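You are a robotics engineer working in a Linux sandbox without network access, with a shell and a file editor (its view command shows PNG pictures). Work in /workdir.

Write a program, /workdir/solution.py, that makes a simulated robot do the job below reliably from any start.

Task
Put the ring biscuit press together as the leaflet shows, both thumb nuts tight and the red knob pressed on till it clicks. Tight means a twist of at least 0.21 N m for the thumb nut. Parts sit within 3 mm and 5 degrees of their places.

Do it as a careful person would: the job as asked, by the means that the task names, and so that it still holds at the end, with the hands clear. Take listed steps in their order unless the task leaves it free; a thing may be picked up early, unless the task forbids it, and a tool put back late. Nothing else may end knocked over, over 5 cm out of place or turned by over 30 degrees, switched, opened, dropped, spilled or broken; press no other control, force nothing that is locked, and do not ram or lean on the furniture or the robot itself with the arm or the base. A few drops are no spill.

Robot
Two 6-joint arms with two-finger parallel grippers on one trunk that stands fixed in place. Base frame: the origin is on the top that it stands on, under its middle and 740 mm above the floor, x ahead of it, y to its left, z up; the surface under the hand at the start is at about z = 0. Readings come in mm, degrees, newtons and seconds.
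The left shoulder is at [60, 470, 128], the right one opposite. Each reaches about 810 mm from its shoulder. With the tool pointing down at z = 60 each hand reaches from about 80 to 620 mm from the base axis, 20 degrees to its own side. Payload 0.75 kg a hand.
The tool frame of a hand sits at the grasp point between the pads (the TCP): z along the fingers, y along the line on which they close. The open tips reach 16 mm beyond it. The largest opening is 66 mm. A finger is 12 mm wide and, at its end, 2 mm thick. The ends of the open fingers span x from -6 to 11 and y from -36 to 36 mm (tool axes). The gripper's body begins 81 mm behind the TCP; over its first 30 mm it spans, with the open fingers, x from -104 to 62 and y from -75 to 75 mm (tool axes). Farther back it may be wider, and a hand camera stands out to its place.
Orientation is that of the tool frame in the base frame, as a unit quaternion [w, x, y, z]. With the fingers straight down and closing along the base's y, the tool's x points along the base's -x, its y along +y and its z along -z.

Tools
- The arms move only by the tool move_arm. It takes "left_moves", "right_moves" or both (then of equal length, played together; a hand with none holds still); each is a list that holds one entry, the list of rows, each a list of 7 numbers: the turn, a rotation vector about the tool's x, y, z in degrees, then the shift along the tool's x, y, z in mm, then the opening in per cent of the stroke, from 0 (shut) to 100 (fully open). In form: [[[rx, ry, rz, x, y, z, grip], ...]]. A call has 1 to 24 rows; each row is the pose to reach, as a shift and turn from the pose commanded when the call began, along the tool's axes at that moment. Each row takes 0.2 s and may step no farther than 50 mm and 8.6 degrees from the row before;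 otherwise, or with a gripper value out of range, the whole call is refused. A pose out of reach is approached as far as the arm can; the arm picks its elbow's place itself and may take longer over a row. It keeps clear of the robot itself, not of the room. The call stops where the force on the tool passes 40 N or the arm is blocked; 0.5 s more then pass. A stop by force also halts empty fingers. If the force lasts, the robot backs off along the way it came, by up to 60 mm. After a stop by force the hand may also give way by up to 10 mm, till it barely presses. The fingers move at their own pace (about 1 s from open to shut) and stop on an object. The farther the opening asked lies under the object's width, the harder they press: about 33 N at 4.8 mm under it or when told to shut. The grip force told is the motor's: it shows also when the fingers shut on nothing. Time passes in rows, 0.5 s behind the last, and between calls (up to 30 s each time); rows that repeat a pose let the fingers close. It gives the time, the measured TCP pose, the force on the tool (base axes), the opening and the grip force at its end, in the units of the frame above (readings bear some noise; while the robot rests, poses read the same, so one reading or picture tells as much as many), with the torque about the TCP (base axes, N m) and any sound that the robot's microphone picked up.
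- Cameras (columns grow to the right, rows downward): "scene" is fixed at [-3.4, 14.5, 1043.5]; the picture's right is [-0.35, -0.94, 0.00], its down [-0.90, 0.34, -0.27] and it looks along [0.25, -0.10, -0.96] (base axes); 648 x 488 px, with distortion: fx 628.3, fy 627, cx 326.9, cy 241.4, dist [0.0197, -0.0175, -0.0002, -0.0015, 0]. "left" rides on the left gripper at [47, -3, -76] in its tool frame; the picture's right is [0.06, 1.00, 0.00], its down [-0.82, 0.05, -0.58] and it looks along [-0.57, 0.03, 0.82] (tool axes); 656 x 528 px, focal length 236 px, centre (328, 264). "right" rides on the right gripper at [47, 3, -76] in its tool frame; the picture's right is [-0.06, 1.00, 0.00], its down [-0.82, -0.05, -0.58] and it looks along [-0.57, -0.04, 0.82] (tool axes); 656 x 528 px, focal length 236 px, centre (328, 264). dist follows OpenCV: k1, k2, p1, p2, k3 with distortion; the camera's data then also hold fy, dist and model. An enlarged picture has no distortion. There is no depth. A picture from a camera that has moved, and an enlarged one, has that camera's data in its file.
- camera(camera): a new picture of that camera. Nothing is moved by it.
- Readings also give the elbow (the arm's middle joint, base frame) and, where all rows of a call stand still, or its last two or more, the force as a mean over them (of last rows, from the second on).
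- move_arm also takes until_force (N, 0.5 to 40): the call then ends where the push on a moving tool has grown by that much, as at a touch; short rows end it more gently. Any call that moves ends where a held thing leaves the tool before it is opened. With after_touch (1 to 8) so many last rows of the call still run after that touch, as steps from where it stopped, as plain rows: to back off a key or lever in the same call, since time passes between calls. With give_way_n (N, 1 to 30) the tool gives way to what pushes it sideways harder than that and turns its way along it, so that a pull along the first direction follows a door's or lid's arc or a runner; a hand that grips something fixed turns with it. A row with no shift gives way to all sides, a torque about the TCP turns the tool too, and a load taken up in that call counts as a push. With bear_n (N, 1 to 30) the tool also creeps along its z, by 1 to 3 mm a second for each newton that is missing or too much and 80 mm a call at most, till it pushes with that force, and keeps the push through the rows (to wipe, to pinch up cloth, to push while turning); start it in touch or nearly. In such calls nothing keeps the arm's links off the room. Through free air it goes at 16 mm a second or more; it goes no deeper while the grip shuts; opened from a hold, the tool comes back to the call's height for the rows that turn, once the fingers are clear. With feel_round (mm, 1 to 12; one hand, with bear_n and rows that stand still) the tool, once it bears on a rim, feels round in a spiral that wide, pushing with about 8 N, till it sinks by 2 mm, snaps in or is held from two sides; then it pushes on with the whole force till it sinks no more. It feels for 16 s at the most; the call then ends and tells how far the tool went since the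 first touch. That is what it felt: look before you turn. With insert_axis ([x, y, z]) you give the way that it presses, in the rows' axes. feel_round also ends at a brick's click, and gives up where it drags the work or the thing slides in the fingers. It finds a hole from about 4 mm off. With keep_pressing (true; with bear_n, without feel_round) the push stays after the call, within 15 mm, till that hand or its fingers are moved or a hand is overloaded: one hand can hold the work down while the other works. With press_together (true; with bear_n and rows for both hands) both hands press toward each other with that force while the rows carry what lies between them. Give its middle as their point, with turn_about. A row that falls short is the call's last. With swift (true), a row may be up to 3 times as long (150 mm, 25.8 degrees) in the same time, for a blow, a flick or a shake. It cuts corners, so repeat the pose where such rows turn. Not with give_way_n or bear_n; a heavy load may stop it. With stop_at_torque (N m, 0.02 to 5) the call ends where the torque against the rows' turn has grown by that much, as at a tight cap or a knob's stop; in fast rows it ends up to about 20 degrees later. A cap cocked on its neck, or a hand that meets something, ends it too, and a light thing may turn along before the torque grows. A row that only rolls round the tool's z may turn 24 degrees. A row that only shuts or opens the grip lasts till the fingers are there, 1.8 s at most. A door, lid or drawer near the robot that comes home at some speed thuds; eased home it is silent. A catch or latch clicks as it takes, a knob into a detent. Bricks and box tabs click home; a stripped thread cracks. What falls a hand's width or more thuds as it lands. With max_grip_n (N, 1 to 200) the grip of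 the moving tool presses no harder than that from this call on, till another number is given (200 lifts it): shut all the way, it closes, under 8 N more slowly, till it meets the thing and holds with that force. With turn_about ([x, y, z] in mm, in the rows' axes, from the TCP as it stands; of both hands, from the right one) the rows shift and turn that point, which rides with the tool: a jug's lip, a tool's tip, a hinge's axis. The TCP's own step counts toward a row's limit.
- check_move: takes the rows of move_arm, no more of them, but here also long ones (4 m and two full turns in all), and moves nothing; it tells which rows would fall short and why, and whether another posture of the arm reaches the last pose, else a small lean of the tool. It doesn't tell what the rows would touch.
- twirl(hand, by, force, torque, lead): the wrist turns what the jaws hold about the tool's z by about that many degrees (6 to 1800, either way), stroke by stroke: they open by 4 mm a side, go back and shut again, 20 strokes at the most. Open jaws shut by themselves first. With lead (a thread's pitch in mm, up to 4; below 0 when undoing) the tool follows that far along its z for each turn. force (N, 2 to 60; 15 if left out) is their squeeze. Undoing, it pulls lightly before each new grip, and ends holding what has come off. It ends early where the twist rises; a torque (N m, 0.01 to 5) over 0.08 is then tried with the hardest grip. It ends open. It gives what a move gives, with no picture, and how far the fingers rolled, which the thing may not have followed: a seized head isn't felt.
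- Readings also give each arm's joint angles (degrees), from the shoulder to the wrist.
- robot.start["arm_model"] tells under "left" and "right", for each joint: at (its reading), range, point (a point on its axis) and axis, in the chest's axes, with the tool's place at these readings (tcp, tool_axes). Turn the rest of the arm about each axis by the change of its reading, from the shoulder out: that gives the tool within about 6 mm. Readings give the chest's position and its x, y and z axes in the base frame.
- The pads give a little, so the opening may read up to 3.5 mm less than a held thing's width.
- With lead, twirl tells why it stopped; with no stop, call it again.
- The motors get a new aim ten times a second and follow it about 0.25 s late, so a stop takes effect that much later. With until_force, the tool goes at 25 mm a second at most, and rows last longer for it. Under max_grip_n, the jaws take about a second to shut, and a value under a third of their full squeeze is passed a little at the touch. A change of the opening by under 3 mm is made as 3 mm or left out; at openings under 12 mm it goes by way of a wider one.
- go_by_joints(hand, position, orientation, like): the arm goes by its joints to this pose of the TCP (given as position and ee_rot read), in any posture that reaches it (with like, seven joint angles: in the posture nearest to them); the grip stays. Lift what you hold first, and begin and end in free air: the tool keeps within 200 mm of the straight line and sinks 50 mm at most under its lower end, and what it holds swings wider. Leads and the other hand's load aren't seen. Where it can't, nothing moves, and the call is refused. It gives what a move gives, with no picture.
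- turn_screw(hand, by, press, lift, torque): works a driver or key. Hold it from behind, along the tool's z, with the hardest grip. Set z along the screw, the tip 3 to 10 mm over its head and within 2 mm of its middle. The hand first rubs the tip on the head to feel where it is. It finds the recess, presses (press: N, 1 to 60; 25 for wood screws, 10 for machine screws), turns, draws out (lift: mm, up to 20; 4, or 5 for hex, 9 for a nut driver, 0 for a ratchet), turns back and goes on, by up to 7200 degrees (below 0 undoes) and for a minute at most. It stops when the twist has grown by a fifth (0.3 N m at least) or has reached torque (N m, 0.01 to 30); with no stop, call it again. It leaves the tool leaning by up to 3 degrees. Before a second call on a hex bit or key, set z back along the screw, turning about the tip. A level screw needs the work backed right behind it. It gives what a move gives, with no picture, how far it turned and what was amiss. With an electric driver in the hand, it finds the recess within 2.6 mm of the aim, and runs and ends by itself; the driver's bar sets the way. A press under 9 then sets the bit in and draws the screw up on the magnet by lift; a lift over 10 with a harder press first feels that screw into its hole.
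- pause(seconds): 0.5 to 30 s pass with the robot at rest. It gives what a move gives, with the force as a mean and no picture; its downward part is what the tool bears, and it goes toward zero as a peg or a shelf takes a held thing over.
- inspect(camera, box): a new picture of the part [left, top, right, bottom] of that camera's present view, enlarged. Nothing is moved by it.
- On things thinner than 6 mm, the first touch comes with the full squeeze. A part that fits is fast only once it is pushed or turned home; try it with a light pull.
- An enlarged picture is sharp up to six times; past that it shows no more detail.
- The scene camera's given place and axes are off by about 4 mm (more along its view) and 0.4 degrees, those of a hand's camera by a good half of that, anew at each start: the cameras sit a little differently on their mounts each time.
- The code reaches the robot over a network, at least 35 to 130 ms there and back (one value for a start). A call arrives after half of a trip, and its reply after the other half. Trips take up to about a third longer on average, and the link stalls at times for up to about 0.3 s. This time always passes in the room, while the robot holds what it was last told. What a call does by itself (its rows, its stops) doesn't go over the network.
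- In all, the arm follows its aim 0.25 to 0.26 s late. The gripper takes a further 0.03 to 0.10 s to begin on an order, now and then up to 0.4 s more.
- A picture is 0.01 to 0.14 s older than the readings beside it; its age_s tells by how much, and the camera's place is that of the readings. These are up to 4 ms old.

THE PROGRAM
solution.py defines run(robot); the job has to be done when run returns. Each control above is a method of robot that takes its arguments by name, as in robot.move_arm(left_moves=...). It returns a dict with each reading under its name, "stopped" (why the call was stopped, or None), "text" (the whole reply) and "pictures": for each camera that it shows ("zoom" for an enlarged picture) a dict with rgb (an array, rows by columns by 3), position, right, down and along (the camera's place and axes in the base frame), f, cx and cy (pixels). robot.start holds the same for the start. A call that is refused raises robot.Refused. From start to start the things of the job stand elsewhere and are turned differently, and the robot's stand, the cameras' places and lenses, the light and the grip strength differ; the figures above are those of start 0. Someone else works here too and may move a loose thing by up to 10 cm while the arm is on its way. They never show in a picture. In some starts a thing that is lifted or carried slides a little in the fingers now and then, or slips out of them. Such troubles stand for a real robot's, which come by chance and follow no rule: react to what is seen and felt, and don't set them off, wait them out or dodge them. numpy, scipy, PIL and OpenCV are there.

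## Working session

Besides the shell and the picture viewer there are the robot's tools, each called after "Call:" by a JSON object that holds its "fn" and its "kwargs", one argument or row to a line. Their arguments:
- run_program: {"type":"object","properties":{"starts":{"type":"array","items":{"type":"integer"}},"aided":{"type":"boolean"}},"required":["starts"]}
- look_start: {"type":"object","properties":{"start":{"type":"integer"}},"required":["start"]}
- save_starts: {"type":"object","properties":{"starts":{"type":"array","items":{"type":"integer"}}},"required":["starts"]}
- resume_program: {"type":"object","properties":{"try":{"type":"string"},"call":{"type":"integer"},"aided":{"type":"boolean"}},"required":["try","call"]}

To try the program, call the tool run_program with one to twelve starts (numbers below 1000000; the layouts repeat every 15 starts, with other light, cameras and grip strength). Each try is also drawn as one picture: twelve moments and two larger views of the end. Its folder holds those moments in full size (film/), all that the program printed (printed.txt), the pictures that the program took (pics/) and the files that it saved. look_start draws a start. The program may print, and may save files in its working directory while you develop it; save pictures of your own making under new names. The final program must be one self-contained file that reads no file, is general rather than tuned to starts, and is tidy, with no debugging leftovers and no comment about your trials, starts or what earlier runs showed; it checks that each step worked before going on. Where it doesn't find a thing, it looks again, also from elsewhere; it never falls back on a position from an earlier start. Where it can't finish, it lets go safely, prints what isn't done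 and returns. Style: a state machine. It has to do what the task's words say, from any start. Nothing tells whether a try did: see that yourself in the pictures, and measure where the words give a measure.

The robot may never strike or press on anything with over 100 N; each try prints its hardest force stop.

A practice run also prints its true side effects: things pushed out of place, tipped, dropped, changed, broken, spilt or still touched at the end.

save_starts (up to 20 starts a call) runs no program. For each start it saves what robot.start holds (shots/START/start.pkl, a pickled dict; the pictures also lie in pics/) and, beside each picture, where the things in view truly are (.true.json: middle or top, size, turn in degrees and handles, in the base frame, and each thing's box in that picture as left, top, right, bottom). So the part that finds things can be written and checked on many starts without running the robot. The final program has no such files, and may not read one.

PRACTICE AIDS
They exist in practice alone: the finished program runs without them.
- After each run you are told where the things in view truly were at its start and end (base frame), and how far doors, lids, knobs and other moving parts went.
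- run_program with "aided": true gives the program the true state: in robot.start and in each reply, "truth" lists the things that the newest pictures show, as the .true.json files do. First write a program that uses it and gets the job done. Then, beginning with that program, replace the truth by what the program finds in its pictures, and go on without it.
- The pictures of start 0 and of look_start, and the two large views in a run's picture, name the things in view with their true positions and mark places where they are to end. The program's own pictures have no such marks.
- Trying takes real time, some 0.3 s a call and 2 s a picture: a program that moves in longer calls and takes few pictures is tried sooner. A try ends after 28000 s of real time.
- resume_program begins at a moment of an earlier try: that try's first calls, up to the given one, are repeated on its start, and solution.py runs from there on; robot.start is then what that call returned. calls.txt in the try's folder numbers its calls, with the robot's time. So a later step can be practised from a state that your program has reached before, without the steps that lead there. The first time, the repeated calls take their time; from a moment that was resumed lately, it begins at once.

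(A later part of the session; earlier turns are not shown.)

```bash
cd /workdir && cat src/x_job.py
```

```text
# ---------------------------------------------------------------- the job

STOCK = [('leaflet', 1), ('board', 2), ('knob', 1), ('cup', 1), ('yoke', 1), ('bridge', 1), ('dish', 1), ('plunger', 1),
         ('sleeve', 2), ('die', 1), ('nut', 2), ('barrel', 1)]
STATIONS = [(300, 250), (470, 280), (140, 170), (280, 480), (400, 40)]
RECEIVERS = {'cup': 'yoke', 'die': 'cup', 'barrel': 'cup', 'plunger': 'barrel', 'bridge': 'plunger', 'knob': 'plunger'}
SEEN = 0.42
FREE_TURN = NUT_TRAVEL / PITCH * 360 + 60
TIGHT = 0.21 + 0.07
FAULTS = (Trouble, ValueError, IndexError, np.linalg.LinAlgError, cv2.error)


def box(xs, ys, zs=(0, 60)):
    return np.array([(x, y, z) for x in xs for y in ys for z in zs], float)


class Job:
    """The state machine. Each state is a method that returns the next one."""

    def __init__(self, robot):
        self.rig, self.world = Rig(robot), World()
        self.done, self.troubles, self.shunned, self.stations = [], Counter(), [], []
        self.step, self.picks, self.turned = LEAFLET_ORDER[0], Counter(), Counter()
        self.arm = self.grip = self.target = self.turning = None
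        self.fall, self.gates, self.attempts, self.twists, self.upset = 0.0, [], 0, [], False

    def run(self):
        state = self.rise
        while state:
            try:
                state = state()
            except FAULTS as trouble:
                print('Trouble at the %s: %s' % (self.step[0], trouble))
                self.troubles[self.step] += 1
                state = self.recover if self.troubles[self.step] <= 6 else self.finish

    # ------------------------------------------------------------ moving and looking

    def go(self, arm, pose):
        """Move a hand by a clear way; if there is none, the other hand makes way first."""
        try:
            path = route(self.world, arm, pose)
        except Trouble:
            self.park(self.rig.other(arm))
            path = route(self.world, arm, pose)
        arm.drive(path)

    def park(self, arm):
        side = np.sign(arm.shoulder[1])
        pose = Pose(tool_rotation(-80 * side, 20), (290, 420 * side, 300))
        if max(arm.pose.gap(pose)) > 25:
            arm.drive(route(self.world, arm, pose))

    def park_both(self):
        """Park the higher hand first; a hand that finds no way out is first drawn back and up a little."""
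        for arm in sorted(self.rig.arms, key=lambda arm: -arm.pose.p[2]):
            try:
                self.park(arm)
            except Trouble:
                arm.line(arm.pose.shifted(30 * Z - 30 * arm.pose.axis))
        for arm in self.rig.arms:
            self.park(arm)

    def is_clear(self, arm, busy):
        return self.world.slack(arm, Pose.join([arm.pose]), OPEN, balls=busy)[0] > 2

    def make_room(self, poses):
        """Park the idle hand if it is where the working hand is to go."""
        idle = self.rig.other(self.arm)
        if not self.is_clear(idle, space_of(self.arm, Pose.join(poses))):
            self.park(idle)

    def watch(self, point, poses):
        """Bring the idle hand to where it sees a point from the side, clear of poses that the working hand takes."""
        idle, tool = self.rig.other(self.arm), self.arm.pose
        busy, ahead = space_of(self.arm, Pose.join([tool, *poses])), unit(flat(tool.axis - 0.3 * tool.R[:, 0]))

        def cost_of(sights):
            return 4 * (unit(flat(sights)) @ ahead) ** 2 + ((angle(sights, -Z) - 65) / 20) ** 2

        camera = self.rig.camera(idle)
        across, down, depth = camera.local(point)
        in_view = 0 < depth < 400 and -0.9 < down / depth < -0.2 and abs(across / depth) < 0.6
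        if not (in_view and cost_of(point - camera.p) < 1.5 and self.is_clear(idle, busy)):
            with suppress(Trouble):
                idle.drive(route(self.world, idle, plan_look(self.world, idle, point, 270, cost_of, busy)))

    def anchor(self, arm, view, others=(), marks=()):
        """Learn from the press in a picture where the hand's camera truly was; tells whether it could."""
        press = self.world.press
        doubt = arm.model.expected(arm.q, press[0].middle)
        for leeway in (0, within((12, 12, 1), (0.3, 0.3, 4))):
            fit = locate([view], [*press, *marks], [*others, *self.world.loose], doubt + leeway)
            if fit.score > SEEN and fit.count > 60:
                arm.model.learn(arm.q, fit)
                view.camera, view.screens = self.rig.camera(arm), self.rig.screens(arm)
                return True
        return False

    def press_views(self, points, others=()):
        """Pictures of the press round some points from both hands, as far as they see it."""
        marks = np.vstack([self.world.stand.pose([(-POST_X, 0, 190), (POST_X, 0, 190), (0, 0, 30)]), points])
        arms = sorted(self.rig.arms, key=lambda arm: arm is not self.arm)
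        views = [self.rig.snap(arm, None if arm is self.arm else marks, 20) for arm in arms]
        views = [view for arm, view in zip(arms, views) if self.anchor(arm, view, others)]
        if not views:
            raise Trouble('the stand is not seen')
        return views

    # ------------------------------------------------------------ states: finding the things

    def rise(self):
        for arm in self.rig.arms:
            way = Z + unit(flat(arm.shoulder - arm.pose.p))
            arm.line(arm.pose.shifted(way * max(300 - arm.pose.p[2], 0)), pace=25)
        return self.survey

    def survey(self):
        """Look over the table from the scene's camera and from both hands, parked at its sides."""
        rig, world = self.rig, self.world
        self.arm, self.upset = None, False
        self.park_both()
        scene = rig.snap(None, box((20, 620), (-540, 520)), grain=0.75)
        hands = [rig.snap(arm, box((60, 560), np.sign(arm.shoulder[1]) * np.array([-60, 440])), grain=0.85)
                 for arm in rig.arms]
        if not self.find_stand([scene]) and not world.stand and not self.find_stand(hands):
            self.stations = self.stations or list(STATIONS)
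            x, y = self.stations.pop(0)
            for arm in rig.arms:
                self.go(arm, Pose(tool_rotation(0, 10), (x, np.sign(arm.shoulder[1]) * np.clip(y, 200, 420), 340)))
            if not self.find_stand([rig.snap(None, box((20, 620), (-540, 520)), grain=0.75)]):
                raise Trouble('the stand is not found')
            return self.survey
        for arm, view in zip(rig.arms, hands):
            if not self.anchor(arm, view):
                self.look_at(arm, world.stand.middle)
        self.take_stock([scene, *hands])
        self.stations = [(arm, point) for point in STATIONS for arm in rig.arms]
        return self.audit if self.picks else self.search

    def audit(self):
        """See whether trouble has unseated the last part, or has left the next one on the press."""
        world, name = self.world, self.step[0]
        if self.done and not self.turned[self.done[-1]]:
            last = self.done[-1]
            part = world.placed.pop(last)
            if not self.judge(last, part.pose):
                world.placed[last] = part
            if last not in world.placed:
                self.done.pop()
        if self.turned[self.step] < 360 and (world.placed.pop(self.step, None) or self.missing(name)):
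            self.judge(self.step, seat_goal(world, self.step).poses[0])
        return self.search

    def find_stand(self, views):
        """Find the stand, and let what is on it follow if it has been moved."""
        world, found = self.world, None
        if world.stand:
            fit = locate(views, world.press, world.loose, within((15, 15, 2), (0.3, 0.3, 5)))
            found = Find(views[0], world.stand, World(), fit) if fit.score > SEEN else None
        if not found:
            found = find(views, 'stand', World())
            if not found or found.quality < 0.3:
                return False
        pose = found.grounded(world).pose
        world.stand = world.stand or Body('stand', pose)
        if world.stand.pose.R[:, 0] @ pose.R[:, 0] < 0:
            pose = pose @ Pose(about(Z, 180))
        if max(world.stand.pose.gap(pose)) > 3:
            motion = pose @ world.stand.pose.inv()
            for body in world.press:
                body.pose = motion @ body.pose
        return True

    def look_at(self, arm, point):
        """Look down on a place from well above it."""
        pose = plan_look(self.world, arm, point, 360, lambda sights: ((angle(sights, -Z) - 25) / 20) ** 2,
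                         space_of(self.rig.other(arm)))
        self.go(arm, pose)
        view = self.rig.snap(arm, point[None], 220, grain=0.85)
        self.anchor(arm, view)
        return view

    def missing(self, kind):
        return dict(STOCK)[kind] - sum(body.kind == kind for body in self.world.bodies)

    def take_stock(self, views):
        """Forget the things that the pictures do not bear out, and search them for those that are missing."""
        world = self.world
        for kind, _ in STOCK:
            store = world.loose if kind in KINDS else world.others
            for body in [body for body in store if body.kind == kind]:
                store.remove(body)
                found = weigh(views, body, world, within((5, 5, 3), 3 if kind in KINDS else (0.4, 0.4, 2)))
                if found.gain > -0.5:
                    store.append(found.grounded(world) if found.quality > 0.55 else body)
        for kind, _ in STOCK:
            for _ in range(self.missing(kind)):
                found = find(views, kind, world)
                if not found or found.gain < 0.6:
                    break
                (world.loose if kind in KINDS else world.others).append(found.grounded(world))

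    def search(self):
        """As long as a thing is missing, look from one more place."""
        if not any(self.missing(kind) for kind, _ in STOCK) or not self.stations:
            return self.choose
        arm, (x, y) = self.stations.pop(0)
        with suppress(Trouble):
            self.park(self.rig.other(arm))
            view = self.look_at(arm, np.array([x, y * np.sign(arm.shoulder[1]), 20]))
            self.take_stock([view, self.rig.snap(None, box((20, 620), (-540, 520)), grain=0.75)])
        return self.search

    # ------------------------------------------------------------ states: taking a part

    def choose(self):
        """Take up the leaflet's next step: plan to bring its part, or first to put down what hinders that."""
        world, arms = self.world, self.rig.arms
        if len(self.done) == len(LEAFLET_ORDER):
            return self.finish
        self.step = LEAFLET_ORDER[len(self.done)]
        name, goal = self.step[0], seat_goal(world, self.step)
        if self.step in world.placed:
            return {'nut': self.reach_nut, 'knob': self.press_knob}.get(name, self.tick_off)
        parts = sorted((body for body in world.loose if body.kind == name), key=lambda body: norm(body.middle - goal.poses.p[0]))
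        self.picks[self.step] += 1
        if not parts or self.picks[self.step] > 14:
            raise Trouble('it is not found, or not to be had')
        near = sorted((body for body in world.loose if body.kind != name), key=lambda body: body.distance(parts[0].middle))
        plans = [partial(plan_aside, part=body) for body in near if world.on_stand(body)]
        plans += [partial(plan_grip, part=part, goal=goal) for part in parts]
        plans += [partial(plan_aside, part=part, goal=goal) for part in parts]
        plans += [partial(plan_aside, part=body) for body in near[:2] if body.distance(parts[0].middle) < 110]
        self.grip = next(filter(None, (plan(world, arms, shunned=self.shunned) for plan in plans)), None)
        if not self.grip:
            world.loose.remove(parts[0])
            world.ghosts.append(parts[0])
            raise Trouble('no way to take it')
        self.arm = self.grip.arm
        return self.reach

    def tick_off(self):
        self.done.append(self.step)
        self.shunned = []
        return self.choose

    def reach(self):
        """Bring the open hand before the part."""
        arm, grip = self.arm, self.grip
        before = grip.pick.shifted(-APPROACH * grip.pick.axis)
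        self.make_room([before, grip.pick])
        arm.opening = gape(grip.part.kind, 16)
        self.shunned.append(grip.pick)
        self.go(arm, before)
        self.shunned.pop()
        return self.inspect_part

    def inspect_part(self):
        """See the part from close by, since it may lie otherwise than it seemed, or have been moved."""
        arm, grip, world, part = self.arm, self.grip, self.world, self.grip.part
        whole, close = self.rig.snap(arm), self.rig.snap(arm, corners(part), 15)
        world.loose.remove(part)
        found = weigh([close], part, world, within((8, 8, 4), 5))
        if found.quality < 0.75:
            other = find([whole], part.kind, world, part.middle, 140)
            if other and not alike(other.body, found.body):
                other = weigh([self.rig.snap(arm, corners(other.body), 15)], other.body, world, within((3, 3, 4), 5))
                found = max(found, other, key=lambda each: each.gain - 1e3 * (each.quality < 0.35))
        if found.quality < 0.35:
            world.ghosts.append(part)
            raise Trouble('the %s is not where it seemed to be' % part.kind)
        old, part.pose = part.at(part.pose), twin(found.body, part)
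        world.loose.append(part)
        tilt = angle(old.pose.axis, part.pose.axis)
        if KINDS[part.kind].plate:
            motion = part.pose @ old.pose.inv()
        else:
            motion = Pose().turned(swing(old.pose.axis, part.pose.axis), old.middle).shifted(part.middle - old.middle)
        grip.pick = motion @ grip.pick
        rise = sunk(part, world) * Z
        if tilt > 12 or old.pose.gap(motion @ old.pose)[1] > 12 or norm(part.middle - old.middle) > 22 \
                or not np.isfinite(pick_crowding(world, arm, part, grip.pick.shifted(rise + Z))):
            part.pose = part.pose.shifted(rise)
            return self.choose
        return self.grasp

    def grasp(self):
        arm, grip, world, part = self.arm, self.grip, self.world, self.grip.part
        self.shunned.append(grip.pick)
        arm.settle(grip.pick.shifted(-25 * grip.pick.axis), tries=1)
        arm.line(grip.pick.shifted(-3 * grip.pick.axis), pace=9)
        arm.line(grip.pick)
        arm.grip(0)
        if not arm.spans(part.kind):
            arm.grip(gape(part.kind, 16))
            arm.line(grip.pick.shifted(-APPROACH * grip.pick.axis))
            raise Trouble('the fingers did not close on the %s' % part.kind)
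        planned = arm.pose.inv() @ grip.pick
        arm.held = part.at((planned @ grip.in_hand).shifted(-Y * planned(PAD)[1]))
        world.loose.remove(part)
        if part.kind == 'sleeve' and abs(part.pose.axis[2]) > 0.99 and 48 < part.middle[2] < 56:
            world.others.append(Body('peg', Pose(p=flat(part.middle) + 6 * Z)))
< truncated lines 304-333 >
...side * arm.width / 2, z) for side in (1, -1) for z in (-8, 3, 14)])
        slides = [Pose(p=slide * (across * across[2] - Z)) for slide in range(7, 50, 7)]
        slides = [slide for slide in slides if load.moved(slide).distance(pads).min() < 7]
        fit = locate(views, [load], others, within(2.5, 5), tool(PAD))
        fit = relocate(views, load, others, within((4, 2, 4), (3, 7, 3), tool.R), slides, fit)
        if fit.score < 0.55:
            swings = [Pose().turned(about(across, turn), tool(PAD)) for turn in range(-90, 91, 15)]
            fit = relocate(views, load, others, within((7, 2, 7), (4, 9, 4), tool.R), swings, fit)
        if fit.score < 0.36:
            raise Trouble('the %s is not seen in the hand' % load.kind)
        arm.held = load.moved(tool.inv() @ fit.motion)

    # ------------------------------------------------------------ states: putting it in place

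    def tool_for(self, height, offset=0 * Z):
        """The tool's pose that holds the part at a height over its target."""
        return self.target.shifted(Z * height + offset) @ self.arm.held.pose.inv()

    def height(self):
        return self.arm.load.pose.p[2] - self.target.p[2]

    def dangles(self):
        """Whether a long part has slid so far that it hangs by its very end."""
        held = self.arm.held
        return KINDS[held.kind].slide > 0 and held.pose.local(PAD)[2] > held.shape.high[2] - 2

    def carry(self):
        """Bring the part over its place. If it is held lower than planned, it may be let go a little early."""
        arm, goal, kind = self.arm, self.grip.goal, KINDS[self.arm.held.kind]
        for early in (0, 3):
            hold = arm.held.pose.inv().shifted(early * Z)
            put = plan_put(self.world, arm, arm.load, goal, hold)
            if put:
                break
        if not put or (goal.seat and self.dangles()):
            return self.set_aside
        self.target = put[0]
        self.fall = put_crowding(self.world, arm, arm.load, goal, self.target, hold)[1]
        tops = self.tool_for(goal.heights[-1] + 3).shifted(np.outer([1, 0.5, 0], goal.seat * kind.slide * Z))
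        lowest, highest = self.tool_for(self.fall), tops[np.argmax(np.isfinite(posture_cost(arm, tops)) | [False, False, True])]
        way = [lowest, highest, lowest.shifted(-45 * lowest.axis)]
        self.make_room(way)
        self.go(arm, highest)
        if not goal.seat:
            return self.put_down
        self.watch(self.target.p + Z * goal.heights[-1], way)
        self.gates = list(kind.gates)
        return self.align

    def set_aside(self):
        """Find a place on the table for the part as it is held; failing that, take it back to where it was."""
        arm, grip = self.arm, self.grip
        for goal in table_goals(self.world, arm.load):
            if plan_put(self.world, arm, arm.load, goal, arm.held.pose.inv()):
                grip.goal = goal
                return self.carry
        self.target = sketch_of(arm.held.kind).rested(Pose.join([grip.pick @ arm.held.pose]), self.world)[0][0]
        self.go(arm, self.tool_for(APPROACH))
        return self.put_down

    def put_down(self):
        arm = self.arm
        with suppress(Trouble):
            self.see_load()
        arm.line(self.tool_for(7))
        arm.line(self.tool_for(-2.5), pace=4, free=False)
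        self.world.loose.append(arm.load.at(Pose(arm.load.pose.R, flat(arm.load.pose.p) + Z * self.target.p[2])))
        self.let_go(-45 * arm.pose.axis)
        return self.survey if self.upset else self.choose

    def let_go(self, away):
        arm, name = self.arm, self.arm.held.kind
        arm.held = None
        arm.grip(gape(name, 8))
        arm.line(arm.pose.shifted(away), pace=15)

    def receiver(self):
        return self.world.placed.get((RECEIVERS.get(self.step[0]), 0))

    def align(self):
        """See from both hands how the part sits in the fingers and where its way in lies."""
        arm, world, receiver = self.arm, self.world, self.receiver()
        views = self.press_views(np.vstack([corners(arm.load), self.target.p + Z * self.gates[0]]), [arm.load])
        self.see_load(views)
        if receiver:
            others = [body for body in world.bodies if body is not receiver] + [arm.load]
            found = refine(views, [receiver], others, within((0.7, 0.7, 0.3), 0.4), receiver.middle)
            receiver.pose = found.motion @ receiver.pose
        begun = len(self.gates) < len(KINDS[self.step[0]].gates)
        if angle(arm.load.pose.axis, Z) > 12 or (self.dangles() and not begun):
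            if self.attempts > 3 or begun:
                raise Trouble('it has turned in the fingers')
            self.attempts += 1
            return self.carry
        if not KINDS[self.step[0]].plate:
            self.target = Pose(swing(arm.load.pose.axis, Z) @ arm.load.pose.R, self.target.p)
        return self.insert

    def pass_gate(self, gate, offset):
        """Line the part up just over a hole or a post and lower it with a light push; stir it if it catches."""
        arm, plate = self.arm, KINDS[self.step[0]].plate
        points = [(-POST_X, 0, 0), (POST_X, 0, 0)] if plate else [(0, 0, 0)]
        for above in (6, 4.5, 3.5, 3, 2.5):
            arm.line(self.tool_for(gate + above, offset))
            if norm(flat(arm.load.pose(points) - self.target(points) - offset)).max() < 1.1 - above / 8:
                break
        below = max(gate - 7, -3)
        pushing = self.tool_for(below, offset)
        stopped = arm.line(pushing, pace=4, free=False)
        for width in (1.3, 2.6)[:1 + self.attempts]:
            if stopped or self.height() < max(below, 0) + 3:
                break
            phases = np.arange(22) * 45.0
            sizes = width * np.sin(np.linspace(0.3, np.pi, 22)) ** 0.5
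            turns = about(Z, plate * np.degrees(sizes / POST_X) * 0.6 * level(phases * 0.6)[:, 1])
            stopped = arm.follow(pushing.turned(turns, self.target.p).shifted(level(phases) * sizes[:, None]), free=False)
        if not arm.holding:
            raise Trouble('it has left the fingers')
        return self.height() < max(below, 0) + 3

    def insert(self):
        """Lower the part through its gates and onto its seat, and let go there."""
        arm, receiver, kind = self.arm, self.receiver(), KINDS[self.step[0]]
        self.rig.sounds = ''
        while self.gates:
            first = receiver and len(self.gates) == len(kind.gates)
            offset = flat(receiver.pose(Z * receiver.shape.high[2]) - self.target.p) if first else 0 * Z
            if not self.pass_gate(self.gates[0], offset):
                return self.back_out
            self.gates.pop(0)
        if self.height() > self.fall + 1:
            arm.line(self.tool_for(self.fall - 2), pace=8, free=False)
        if self.height() > self.fall + 5.5:
            self.gates = list(kind.gates)
            return self.back_out
        self.let_go(Z * (POST_TOP + 25 - arm.pose.p[2]) if kind.plate else -45 * arm.pose.axis)
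        return self.verify

    def back_out(self):
        """The part has caught: raise it over the gate that it has to pass."""
        self.attempts += 1
        if self.attempts > 4:
            raise Trouble('it does not go in')
        self.arm.line(self.tool_for(max(self.gates[0] + 6, self.height() + 3)))
        return self.align

    def verify(self):
        if not self.judge(self.step, self.target):
            raise Trouble('it is not seen in its place')
        return self.choose

    def judge(self, step, seat):
        """Look for a step's part on and over its seat, and tell whether it is seen.
        On its seat it counts as placed; otherwise it counts as loose, to be taken again."""
        world, part = self.world, Body(step[0], seat)
        rises = [Pose(p=Z * rise) for rise in np.arange(-3, KINDS[part.kind].gates[0] + 10, 9)]
        views = self.press_views(np.vstack([corners(part), corners(part) + rises[-1].p]), [part])
        fit = locate(views, [part], world.bodies, within(1.5, 1.5))
        if fit.score < 0.58:
            other = relocate(views, part, world.bodies, within(5, 10), rises, fit)
            in_colour = max(Find(view, part, world, other).quality for view in views)
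            if (other.worth if part.kind == 'plunger' else in_colour) > 0.54:
                fit = other
        if fit.score < 0.47:
            return False
        errors = np.abs(change_of(fit.motion, part.middle)) - 1.5 * np.sqrt(np.diag(fit.doubt))
        part.pose = fit.motion @ part.pose
        if np.any(errors[:5] > (2.6, 2.6, 3 if part.pose.p[2] > seat.p[2] else 12, 3.2, 3.2)):
            world.loose.append(part)
        else:
            world.placed[step] = part
        return True

    # ------------------------------------------------------------ states: the nuts and the knob

    def reach_nut(self):
        """Bring a hand round the nut, at the beginning of its swing."""
        nut = self.world.placed[self.step]
        point = seat_goal(self.world, self.step).poses.p[0] + 12.5 * Z
        self.turning = turning = plan_turning(self.world, self.rig.arms, nut, point)
        self.arm = arm = turning.arm
        above, swings = turning.tools(0) @ turning.DRAWN_BACK, turning.tools(np.linspace(0, turning.arc, 6))
        self.make_room([above, swings])
        arm.opening, self.twists = turning.GAPE, []
        self.go(arm, above)
        self.watch(point, [swings])
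        self.anchor(arm, self.rig.snap(arm))
        arm.line(turning.tools(0, self.nut_drop()))
        return self.spin

    def nut_drop(self, turn=0):
        return np.minimum((self.turned[self.step] + turn) / 360 * PITCH, NUT_TRAVEL)

    def twist(self):
        """The twist that the nut takes from the hand, the wrist's friction included."""
        return self.arm.torque @ self.arm.pose.axis / self.arm.pose.axis[2]

    def swing_hand(self, start, end, opening):
        """Open or shut the fingers, then swing the hand quickly about the nut."""
        arm = self.arm
        turns = np.linspace(start, end, int(abs(end - start) / 24) + 2)[1:]
        tools = self.turning.tools(turns, self.nut_drop(turns * (end > start)))
        stopped = arm.send(Pose.join([arm.sent, arm.commands(arm.model.joints(tools))[0]]), opening, swift=True)
        if stopped or (opening == 0 and not arm.spans('nut')):
            raise Trouble('the hand lost its hold on it: %s' % stopped)

    def spin(self):
        """Run the nut down its thread by one quick stroke."""
        self.arm.settle(self.turning.tools(0, self.nut_drop()), within=2.5, tries=2)
        arc = min(self.turning.arc, FREE_TURN - self.turned[self.step])
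        if arc < 30:
            return self.tighten
        self.swing_hand(0, arc, 0)
        self.turned[self.step] = FREE_TURN if self.twist() > 0.22 else self.turned[self.step] + arc
        self.swing_hand(arc, 0, self.turning.GAPE)
        return self.spin

    def tighten(self):
        """Turn the nut on in small steps, till its twist has twice been read as tight."""
        arm, turn = self.arm, 0.0
        arm.grip(0)
        while sum(twist > TIGHT for twist in self.twists) < 2 and sum(twist > 0.16 for twist in self.twists) < 10:
            stride = 8 if max(self.twists[-3:], default=0) > 0.13 else 22
            if turn + stride > self.turning.arc:
                self.turned[self.step] += turn
                self.swing_hand(turn, 0, self.turning.GAPE)
                if self.turned[self.step] > FREE_TURN + 1500:
                    raise Trouble('it does not come tight')
                return self.spin
            turn += stride
            stopped = arm.follow(self.turning.tools(turn - stride * np.array([2, 1, 0]) / 3, NUT_TRAVEL), free=False)
            if stopped or not arm.spans('nut'):
                raise Trouble('the hand lost its hold on it: %s' % stopped)
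            self.twists.append(self.twist())
        arm.grip(self.turning.GAPE)
        arm.line(self.turning.tools(turn) @ Turning.DRAWN_BACK)
        return self.check_nut

    def check_nut(self):
        """The nut has to be down on the bridge, and to have taken enough twist."""
        nut, seat = self.world.placed.pop(self.step), seat_goal(self.world, self.step).poses[0]
        nut.pose = seat.shifted(-NUT_TRAVEL * Z)
        fit = locate(self.press_views(corners(nut), [nut]), [nut], self.world.bodies, within((0.7, 0.7, 3), 1))
        self.world.placed[self.step] = nut
        gap = change_of(fit.motion, nut.middle)[2]
        if max(self.twists) < TIGHT - 0.03 or (fit.score > 0.5 and gap > 3):
            self.turned[self.step] = FREE_TURN - max(gap - 1.5, 0) / PITCH * 360
            raise Trouble('it is not tight')
        print('A nut is tight: the twist was read as %.2f N m.' % max(self.twists))
        return self.tick_off

    def press_knob(self):
        """Push on the knob with the shut fingertips, ever harder, till it is heard to snap on."""
        knob = self.world.placed[self.step]
        if 'snap' not in self.rig.sounds:
            arm, touch = plan_push(self.world, self.rig.arms, knob, knob.pose(Z * knob.shape.high[2]))
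            self.arm = arm
            self.make_room([touch])
            arm.opening = 0
            self.go(arm, touch.shifted(25 * Z))
            self.anchor(arm, self.rig.snap(arm))
            arm.settle(touch.shifted(7 * Z), within=2, tries=2)
            for depth in np.arange(2, 45, 4.0):
                stopped = arm.follow(touch.shifted(np.outer([2 - depth, -depth], Z)), free=False, hold=2)
                if stopped or 'snap' in self.rig.sounds or arm.force[2] > 33:
                    break
            arm.line(touch.shifted(35 * Z), free=False)
        if 'snap' not in self.rig.sounds:
            raise Trouble('it did not click')
        return self.tick_off

    # ------------------------------------------------------------ states: trouble and the end

    def recover(self):
        """Put down what is still held, and look afresh."""
        arm, self.upset = self.arm, True
        if arm and arm.holding:
            if self.world.on_stand(arm.load):
                self.lift()
            return self.set_aside
        if arm and (arm.held or arm.opening == 0):
            arm.grip(gape(arm.held.kind, 8) if arm.held else Turning.GAPE)
            arm.held = None
        for arm in self.rig.arms:
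            arm.opening = OPEN if arm.pose.p[2] > 260 else arm.opening
        return self.survey

    def finish(self):
        """Let go of anything that is held, take the hands clear and tell what is left undone."""
        with suppress(*FAULTS):
            state = self.recover
            while state != self.survey:
                state = state()
        with suppress(*FAULTS):
            self.park_both()
        undone = [name for name, _ in LEAFLET_ORDER[len(self.done):]]
        print('Not done: %s.' % ', '.join(undone) if undone else 'The press is put together.')
```

```bash
cd /workdir && cat src/i_rig.py src/g_arm.py src/f_model.py src/c_parts.py
```

```text
# ---------------------------------------------------------------- the robot and its cameras

class Balls:
    """Hides what lies behind a set of balls."""

    def __init__(self, centres, radii):
        self.centres, self.radii = centres, radii

    def blocks(self, points, eye):
        rays, offsets = points - eye, self.centres - eye
        along = unit(rays) @ offsets.T
        aside = np.sum(offsets ** 2, 1) - along ** 2
        return np.any((aside < self.radii ** 2) & (along > 0) & (along < norm(rays)[:, None]), 1)


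def plain_view(picture, camera):
    return View(picture['rgb'], camera, picture['f'], (picture['cx'] - 0.5, picture['cy'] - 0.5))


def pieced(tiles):
    """One view from several enlarged parts of a camera's picture."""
    if len(tiles) == 1:
        return tiles[0]
    f, sizes = tiles[0].f, [np.array(tile.valid.shape[::-1]) for tile in tiles]
    centre = np.max([tile.centre * f / tile.f for tile in tiles], 0)
    size = tuple(np.max([(size - tile.centre) * f / tile.f + centre for tile, size in zip(tiles, sizes)], 0).astype(int))
    rgb, valid = np.zeros(size[::-1] + (3,), np.uint8), np.zeros(size[::-1], np.uint8)
    for tile in tiles:
        warp = np.column_stack([np.eye(2) * f / tile.f, centre - tile.centre * f / tile.f])
        cv2.warpAffine(tile.rgb, warp, size, rgb, cv2.INTER_CUBIC, cv2.BORDER_TRANSPARENT)
        cv2.warpAffine(tile.valid, warp, size, valid, cv2.INTER_NEAREST, cv2.BORDER_TRANSPARENT)
    return View(rgb, tiles[0].camera, f, centre, valid=valid)


class Rig:
    """Both arms and the three cameras."""

    def __init__(self, robot):
        self.robot, self.firsts = robot, robot.start['pictures']
        self.arms = [Arm(self, side, robot.start) for side in SHOULDERS]
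        self.scene_camera, self.sounds = camera_pose(self.firsts['scene']), ''
        for arm in self.arms:
            self.find_mount(arm)

    def other(self, arm):
        return self.arms[arm is self.arms[0]]

    def call(self, name, **arguments):
        try:
            reply = getattr(self.robot, name)(**arguments)
        except self.robot.Refused as refusal:
            raise Trouble('%s was refused: %s' % (name, refusal))
        if name != 'inspect':
            self.sounds += str(reply.get('heard') or '')
            for arm in self.arms:
                arm.note(reply)
        return reply

    def find_mount(self, arm):
        """Correct the place of a hand's camera by where it sees the fingers."""
        view = plain_view(self.firsts[arm.side], arm.told_mount)
        fingers = [Body('finger', Pose(), finger(side, arm.width)) for side in (1, -1)]
        fit = refine([view], fingers, (), within(1.5, 0.3), PAD, spreads=(6, 4, 2.5, 1.5, 1, 1))
        if fit.score > 0.4:
            arm.mount = fit.motion.inv() @ arm.told_mount

    def camera(self, arm):
        return arm.pose @ arm.mount if arm else self.scene_camera

    def screens(self, viewer):
        """The parts of the arms that may hide something from a camera."""
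        found = [body for body in FIXTURES if body.distance(self.camera(viewer).p) > 60]
        for arm in self.arms:
            own = arm is viewer
            found += [Body('finger', arm.pose, finger(side, arm.width, 1.0 if own else 2.5)) for side in (1, -1)]
            centres, radii, _ = arm_balls(arm.shoulder, Pose.join([arm.pose]), arm.width)
            first = -12 if own else len(finger_balls(0))
            found.append(Balls(np.vstack([centres[0, first:], arm.shoulder]), np.append(radii[first:] + 8, 95)))
        return found

    def snap(self, arm, points=None, margin=0.0, grain=np.inf):
        """A picture from a hand's camera, or from the scene's for no arm, enlarged so that it just shows points.
        It is pieced together from several if one would have more than grain mm to the pixel."""
        name = arm.side if arm else 'scene'
        whole = plain_view(self.firsts[name], self.camera(arm))
        size = np.array(whole.valid.shape[::-1], float)
        low, high, share = np.zeros(2), size, 1.0
        if points is not None:
            around = (np.reshape(points, (-1, 1, 3)) + margin * np.vstack([np.eye(3), -np.eye(3)])).reshape(-1, 3)
            pixels = np.clip(whole.project(around), 0, size)
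            low, high = pixels.min(0), pixels.max(0)
            share = min(((high - low) / size).max(), grain / whole.scale(around.mean(0)))
        span = size * np.clip(share, 1 / 6, 1)
        counts = np.maximum(np.ceil((high - low) / span - 0.1), 1)
        extent = np.minimum(span * (0.98 * counts + 0.02), size)
        first = np.clip((low + high - extent) / 2, 0, size - extent)
        steps = [np.linspace(*ends) for ends in zip(first, first + extent - span, counts.astype(int))]
        tiles = [self.call('inspect', camera=name, box=[float(x) for x in (u, v, u + span[0], v + span[1])])
                 ['pictures']['zoom'] for u in steps[0] for v in steps[1]]
        if arm:
            arm.note_camera(camera_pose(tiles[0]))
        view = pieced([plain_view(tile, self.camera(arm)) for tile in tiles])
        view.screens = self.screens(arm)
        return view


def corners(body):
    low, high = body.shape.low, body.shape.high
    return body.pose([(x, y, z) for x in (low[0], high[0]) for y in (low[1], high[1]) for z in (low[2], high[2])])


# ---------------------------------------------------------------- driving an arm

class Trouble(Exception):
    """A step did not go as planned."""


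def quaternion_matrix(q):
    return Rotation.from_quat([q[1], q[2], q[3], q[0]]).as_matrix()


def camera_pose(picture):
    u, _, v = np.linalg.svd(np.array([picture['right'], picture['down'], picture['along']]).T)
    return Pose(u @ v, picture['position'])


class Arm:
    """One arm, moved by where the hand truly is. Each joint rests off its command by a sag and, against the way
    that it came, by its friction; both are learnt from the readings and added to the commands."""
    PLAY = np.array([0.12, 0.72, 0.5, 0.15, 0.3, 0.1])

    def __init__(self, rig, side, start):
        self.rig, self.side, self.shoulder = rig, side, SHOULDERS[side]
        self.model = ArmModel(self.shoulder)
        self.note(start)
        self.sent, self.opening, self.held = self.read, OPEN, None
        self.mount = self.told_mount = self.read.inv() @ camera_pose(start['pictures'][side])
        self.pictures = 1
        self.lag = np.stack([np.zeros(6), self.PLAY], 1)
        self.lag_doubt = np.array([np.diag([0.4 ** 2, (0.3 * play) ** 2]) for play in self.PLAY])

    def note(self, reply):
        side, self.reply = self.side, reply
        self.read = Pose(quaternion_matrix(reply[side + '_ee_rot']), reply[side + '_position'])
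        self.q, self.width = joints_for(self.shoulder, self.read), reply[side + '_grip_width']
        self.force, self.torque = np.array(reply[side + '_force']), np.array(reply[side + '_ft_torque'])

    def note_camera(self, camera):
        """The arm creeps at rest, so its newest reading is the place of its camera."""
        self.pictures += 1
        self.told_mount = self.told_mount.toward(self.read.inv() @ camera, 1 / self.pictures)
        self.q = joints_for(self.shoulder, camera @ self.told_mount.inv())

    @property
    def pose(self):
        return self.model.true(self.q)

    @property
    def load(self):
        return self.held.moved(self.pose)

    @property
    def holding(self):
        return self.held is not None and self.spans(self.held.kind)

    def spans(self, kind):
        """Whether the fingers are as far apart as a part is wide."""
        return -4.5 < self.width - KINDS[kind].width < 2.5

    def send(self, commands, opening=None, **options):
        """Play commanded poses; tells why they stopped, if they did."""
        self.opening = self.opening if opening is None else opening
        before = Pose.join([self.sent, commands])[:-1]
        shifts, turns = before.gap(commands)
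        counts = np.maximum(shifts / 49, turns / 8.4) // (3 if options.get('swift') else 1) + 1
        commands = Pose.join([before[i].toward(commands[i], np.arange(1, count + 1) / count)
                              for i, count in enumerate(counts)])
        for first in range(0, len(commands), 24):
            part = commands[first:first + 24]
            steps, grips = self.sent.inv() @ part, np.full(len(part), min(self.opening / OPEN, 1) * 100)
            rows = np.column_stack([rotvec(steps.R), steps.p, grips]).tolist()
            reply = self.rig.call('move_arm', **{self.side + '_moves': [rows]}, **options)
            self.sent = part[-1]
            if reply['stopped']:
                self.sent = self.read
                return reply['stopped']
            if 'out of reach' in reply['text']:
                return self.give_up_aim()
        return None

    def give_up_aim(self):
        """Make the pose that the arm has got to the commanded one."""
        position, orientation, like = (self.reply[self.side + name] for name in ('_position', '_ee_rot', '_joint angles'))
        self.sent = self.read
        with suppress(Trouble):
            self.rig.call('go_by_joints', hand=self.side, position=position, orientation=orientation, like=like)
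        return 'it fell short of its aim'

    def commands(self, q):
        """The commands that take the joints through the readings q, and the ways that they go at the end."""
        padded = np.vstack([self.q, self.q, q, q[-1]])
        ways = np.clip((padded[3:] - padded[:-3]) / 0.1, -1, 1)
        return chain(self.shoulder, q + self.lag[:, 0] + self.lag[:, 1] * ways)[0], ways[-1]

    def follow(self, rows, free=True, hold=1, opening=None, **options):
        """Go through true poses, one to a row. Only a move in free air teaches the joints' lag."""
        q, before = self.model.joints(rows), self.q
        commands, ways = self.commands(q)
        stopped = self.send(Pose.join([commands] + [commands[-1]] * hold), opening, **options)
        if free and not stopped:
            if norm(self.pose.p - rows.p[-1]) > 30:
                return self.give_up_aim()
            self.learn_lag(ways, norm(self.q - before))
        return stopped

    def learn_lag(self, ways, travel):
        behind = joints_for(self.shoulder, self.sent) - self.q
        self.lag_doubt[:, 0, 0] += 0.1 ** 2 + min(0.01 * travel, 0.3) ** 2
        for j in np.flatnonzero(np.abs(ways) > 0.9):
            slope = np.array([1, ways[j]])
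            gain = self.lag_doubt[j] @ slope / (slope @ self.lag_doubt[j] @ slope + 0.1 ** 2)
            self.lag[j] += gain * np.clip(behind[j] - slope @ self.lag[j], -1, 1)
            self.lag_doubt[j] -= np.outer(gain, slope @ self.lag_doubt[j])

    def travel(self, path, pace=32.0, **options):
        """Follow a finely stepped path at up to pace mm to the row, easing in and out."""
        shifts, turns = path[:-1].gap(path[1:])
        joints = np.abs(np.diff(joints_for(self.shoulder, path), axis=0)).max(1)
        effort = np.cumsum([0, *np.maximum.reduce([shifts / pace, turns / 6, joints / 8])])
        count = int(effort[-1]) + 1
        speeds = np.ones(count) if count < 4 else np.array([0.5, *np.ones(count - 1), 0.6, 0.25])
        places = np.interp(np.cumsum(speeds) / speeds.sum() * effort[-1], effort, np.arange(len(path)))
        rows = [path[i].toward(path[i + 1], place - i) for place in places for i in [min(int(place), len(path) - 2)]]
        return self.follow(Pose.join(rows), **options)

    def drive(self, path):
        """Travel through free air, where nothing is to stop the arm or to leave its hand."""
        stopped = self.travel(path)
        if stopped or (self.held and not self.holding):
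            raise Trouble('the %s arm: %s' % (self.side, stopped or 'what it held is gone'))

    def line(self, pose, pace=12.0, **options):
        return self.travel(straight(self.pose, pose), pace, **options)

    def settle(self, pose, within=1.0, tries=3):
        for _ in range(tries):
            if norm(self.pose(PAD) - pose(PAD)) < within:
                break
            self.line(pose)

    def grip(self, opening, **options):
        """Open or shut the fingers with the joints at ease."""
        return self.send(self.commands(self.q[None])[0], opening, **options)


def straight(start, end):
    shift, turn = start.gap(end)
    return start.toward(end, np.linspace(0, 1, int(max(shift / 8, turn / 2)) + 2))


class ArmModel:
    """Where the hand truly is for a reading. A Kalman filter learns, from pictures of the stand, the joints' offsets
    and sag, the arm's mounting, and a last twist that holds only near the posture where it was seen."""
    SPREAD = np.ravel([(0.4, 0.4, 0.4, 3, 3, 3), (0, 0.5, 0.5, 1, 1, 0), (9, 9, 2, 0.3, 0.3, 0.3),
                       (0.8, 0.8, 0.8, 0.2, 0.2, 0.2)])

    def __init__(self, shoulder):
        self.shoulder, self.seen_at = shoulder, None
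        self.state = np.zeros(24)
        self.doubt = np.diag(self.SPREAD ** 2)

    def loads(self, q):
        """Gravity's torque at each joint, in units of its own."""
        tool, points, axes = chain(self.shoulder, q)
        masses = [(1, 0.8, (points[..., 1, :] + points[..., 2, :]) / 2),
                  (2, 0.8, (points[..., 2, :] + points[..., 3, :]) / 2), (5, 1.0, tool.p - 100 * tool.axis)]
        torques = sum(mass * np.sum(axes * np.cross(at[..., None, :] - points, -Z), -1) * (np.arange(6) <= last)
                      for last, mass, at in masses)
        return torques / [1, 800, 400, 100, 100, 100]

    def nearness(self, q):
        return 0.0 * q[..., 0] if self.seen_at is None else np.exp(-(norm(q - self.seen_at) / 50) ** 2)

    def true(self, q):
        offsets, sag, base, local = self.state.reshape(4, 6)
        tool = chain(self.shoulder, q + offsets + sag * self.loads(q))[0]
        tool = tool.turned(rot(base[3:]), self.shoulder).shifted(base[:3])
        twist = np.multiply.outer(self.nearness(q), local)
        return Pose(rot(twist[..., 3:]) @ tool.R, tool.p + twist[..., :3])

    def joints(self, pose, rounds=3):
        """The readings at which the hand truly is at a pose, or as near to it as the arm stretches."""
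        q = joints_for(self.shoulder, pose)
        for _ in range(rounds):
            q = joints_for(self.shoulder, pose @ self.true(q).inv() @ chain(self.shoulder, q)[0])
        return q

    def move_to(self, q):
        keep = np.concatenate([np.ones(18), np.full(6, min(self.nearness(q), 0.95))])
        self.state[18:] *= self.nearness(q)
        self.doubt = self.doubt * np.outer(keep, keep) + np.diag(self.SPREAD ** 2 * (1 - keep ** 2))
        self.seen_at = q

    def slopes(self, q, pivot):
        """How a point that rides with the hand shifts and turns with each of the model's numbers."""
        def turns(axes, origins):
            return np.hstack([np.radians(np.cross(axes, pivot - origins)), axes])

        tool, points, axes = chain(self.shoulder, q)
        joints, shifts = turns(axes, points), np.eye(3, 6)
        return np.vstack([joints, joints * self.loads(q)[:, None], shifts, turns(np.eye(3), self.shoulder),
                          shifts, turns(np.eye(3), tool.p)]).T

    def expected(self, q, point):
        """The covariance with which a thing at a point may appear shifted and turned from the hand."""
        self.move_to(q)
        slopes = self.slopes(q, point)
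        return 2 * slopes @ self.doubt @ slopes.T + within(1.5, 0.4)

    def learn(self, q, fit):
        """Take in the fit of the stand, seen from the hand at the readings q. A fit that is far from what was expected
        means that the stand has been nudged; the arm's mounting then follows it."""
        wanted = fit.motion.inv() @ self.true(q)
        slopes = self.slopes(q, fit.pivot)
        error = change_of(fit.motion.inv(), fit.pivot)
        if error @ np.linalg.solve(slopes @ self.doubt @ slopes.T + fit.doubt, error) > 30:
            self.doubt[12:18, 12:18] += within(norm(error[:3]) * (X + Y + 0.2 * Z) + 3 * abs(error[5]), error[5] * Z)
        gain = self.doubt @ slopes.T @ np.linalg.inv(slopes @ self.doubt @ slopes.T + fit.doubt)
        before = self.state.copy()
        for _ in range(3):
            error = change_of(wanted @ self.true(q).inv(), fit.pivot)
            self.state = before + gain @ (error + slopes @ (self.state - before))
        self.doubt = self.doubt - gain @ slopes @ self.doubt


# ---------------------------------------------------------------- the press and its parts (mm)

POST_X, POST_TOP, PITCH = 62.0, 200.0, 1.25


def stand_shape():
    shape = Shape().plate(190, 110, 19, fillet=3.5, feet=2.6).turned([(27.3, 19), (33, 19), (33, 22.8), (27.3, 22.8)])
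    for x in (-POST_X, POST_X):
        shape.turned([(0, 19), (9, 19), (9, 75), (5, 75), (5, 181.5), (3.9, 181.5), (3.9, 197.5), (2.9, POST_TOP),
                      (0, POST_TOP)], (x, 0), smooth=(5, 6))
    return shape


SHAPES = {
    'stand': stand_shape(),
    'dish': Shape().turned([(0, 0), (25, 0), (25, 18), (22, 18), (22, 3), (0, 3)]),
    'yoke': Shape().plate(156, 58, 10, [(-POST_X, 5.5), (0, 24), (POST_X, 5.5)]),
    'cup': Shape().turned([(15.5, 0), (23.5, 0), (23.5, 14), (28, 14), (28, 23), (21.7, 23), (20.6, 21.5),
                           (20.6, 3.5), (15.5, 3.5)]),
    'die': Shape().turned([(16.6, 0), (20, 0), (20, 4.4), (16.6, 4.4)])
                  .turned([(0, 0), (5.8, 0), (5.8, 30), (0, 30)]),
    'barrel': Shape().turned([(18.2, 0), (20, 0), (20, 88), (18.2, 88)]),
    'plunger': Shape().turned([(0, 0), (17.2, 0), (17.2, 15), (5, 15), (5, 127), (3.8, 128), (0, 128)]),
    'sleeve': Shape().turned([(5.5, 0), (9, 0), (9, 85), (5.5, 85)]),
    'bridge': Shape().plate(156, 30, 12, [(-POST_X, 5.5), (0, 6), (POST_X, 5.5)]),
    'nut': Shape().turned([(4.2, 0), (7.8, 0), (7.8, 5.7), (13.9, 5.7), (13.9, 16), (4.2, 16)]),
    'knob': Shape().turned([(5.7, 0), (14, 0), (14, 13.5), (21, 15.5), (21, 24.3), (17.5, 28), (10, 31.3), (0, 32),
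                            (0, 12), (5.7, 12)], smooth=(5, 6)),
    'peg': Shape().turned([(0, 0), (5, 0), (5, 22), (0, 22)]),
    'board': Shape().plate(220, 220, 8, fillet=1.5),
    'leaflet': Hull(np.array([(x, y, z) for x, z in ((-96, 0), (38, 265), (96, 0)) for y in (-210, 210)])),
}


class Kind:
    """How a part is handled. seat: the height of its bottom when it is put in place. width: what the fingers span.
    holds: heights of the pads on it, or for a plate places along it, best first. gates: heights over the seat
    where it has to find a hole or a post. lean: the range of the tool's tilt from its axis when it is put in place.
    rests: tilts at which it may be put down. fall: how far it may drop down the posts by itself.
    slide: the room that is left under it while it is carried, since it may slide in the fingers."""

    def __init__(self, seat, width, holds, gates, lean=(0, 100), rests=(0,), fall=0.0, slide=0.0, reversible=False,
                 plate=False):
        self.seat, self.width, self.holds, self.gates, self.lean = seat, width, holds, gates, lean
        self.rests, self.fall, self.slide, self.reversible, self.plate = rests, fall, slide, reversible, plate


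KINDS = {
    'dish': Kind(19, 50, (14, 17, 9), (4,), rests=(0, 90)),
    'yoke': Kind(75, 58, (0, -8, 8, -16, 16), (125, 107), (-45, 45), fall=70, reversible=True, plate=True),
    'cup': Kind(71, 56, (24.5, 26, 19), (14,), rests=(0, 72)),
    'die': Kind(74.5, 11.6, (27, 24), (19.5,), rests=(0, 61)),
    'barrel': Kind(79, 40, (66, 55, 44, 76), (25, 15), rests=(0, 90), slide=20, reversible=True),
    'plunger': Kind(104.5, 10, (85, 100, 75), (62.5,), rests=(0, 96), slide=20),
    'sleeve': Kind(85, 18, (68, 55, 43), (115, 97), rests=(0, 90), slide=20, reversible=True),
    'bridge': Kind(170, 30, (0, -8, 8), (62.5, 30, 12), (-45, 45), reversible=True, plate=True),
    'nut': Kind(189, 27.6, (12, 14, 10), (11,), (0, 70), rests=(0, 90)),
    'knob': Kind(222, 42, (21, 19), (10.5,), (0, 120), rests=(0, 95)),
}
NUT_TRAVEL = 7.0
LEAFLET_ORDER = [('dish', 0), ('yoke', 0), ('cup', 0), ('die', 0), ('barrel', 0), ('plunger', 0), ('sleeve', -1),
                 ('sleeve', 1), ('bridge', 0), ('nut', -1), ('nut', 1), ('knob', 0)]
```

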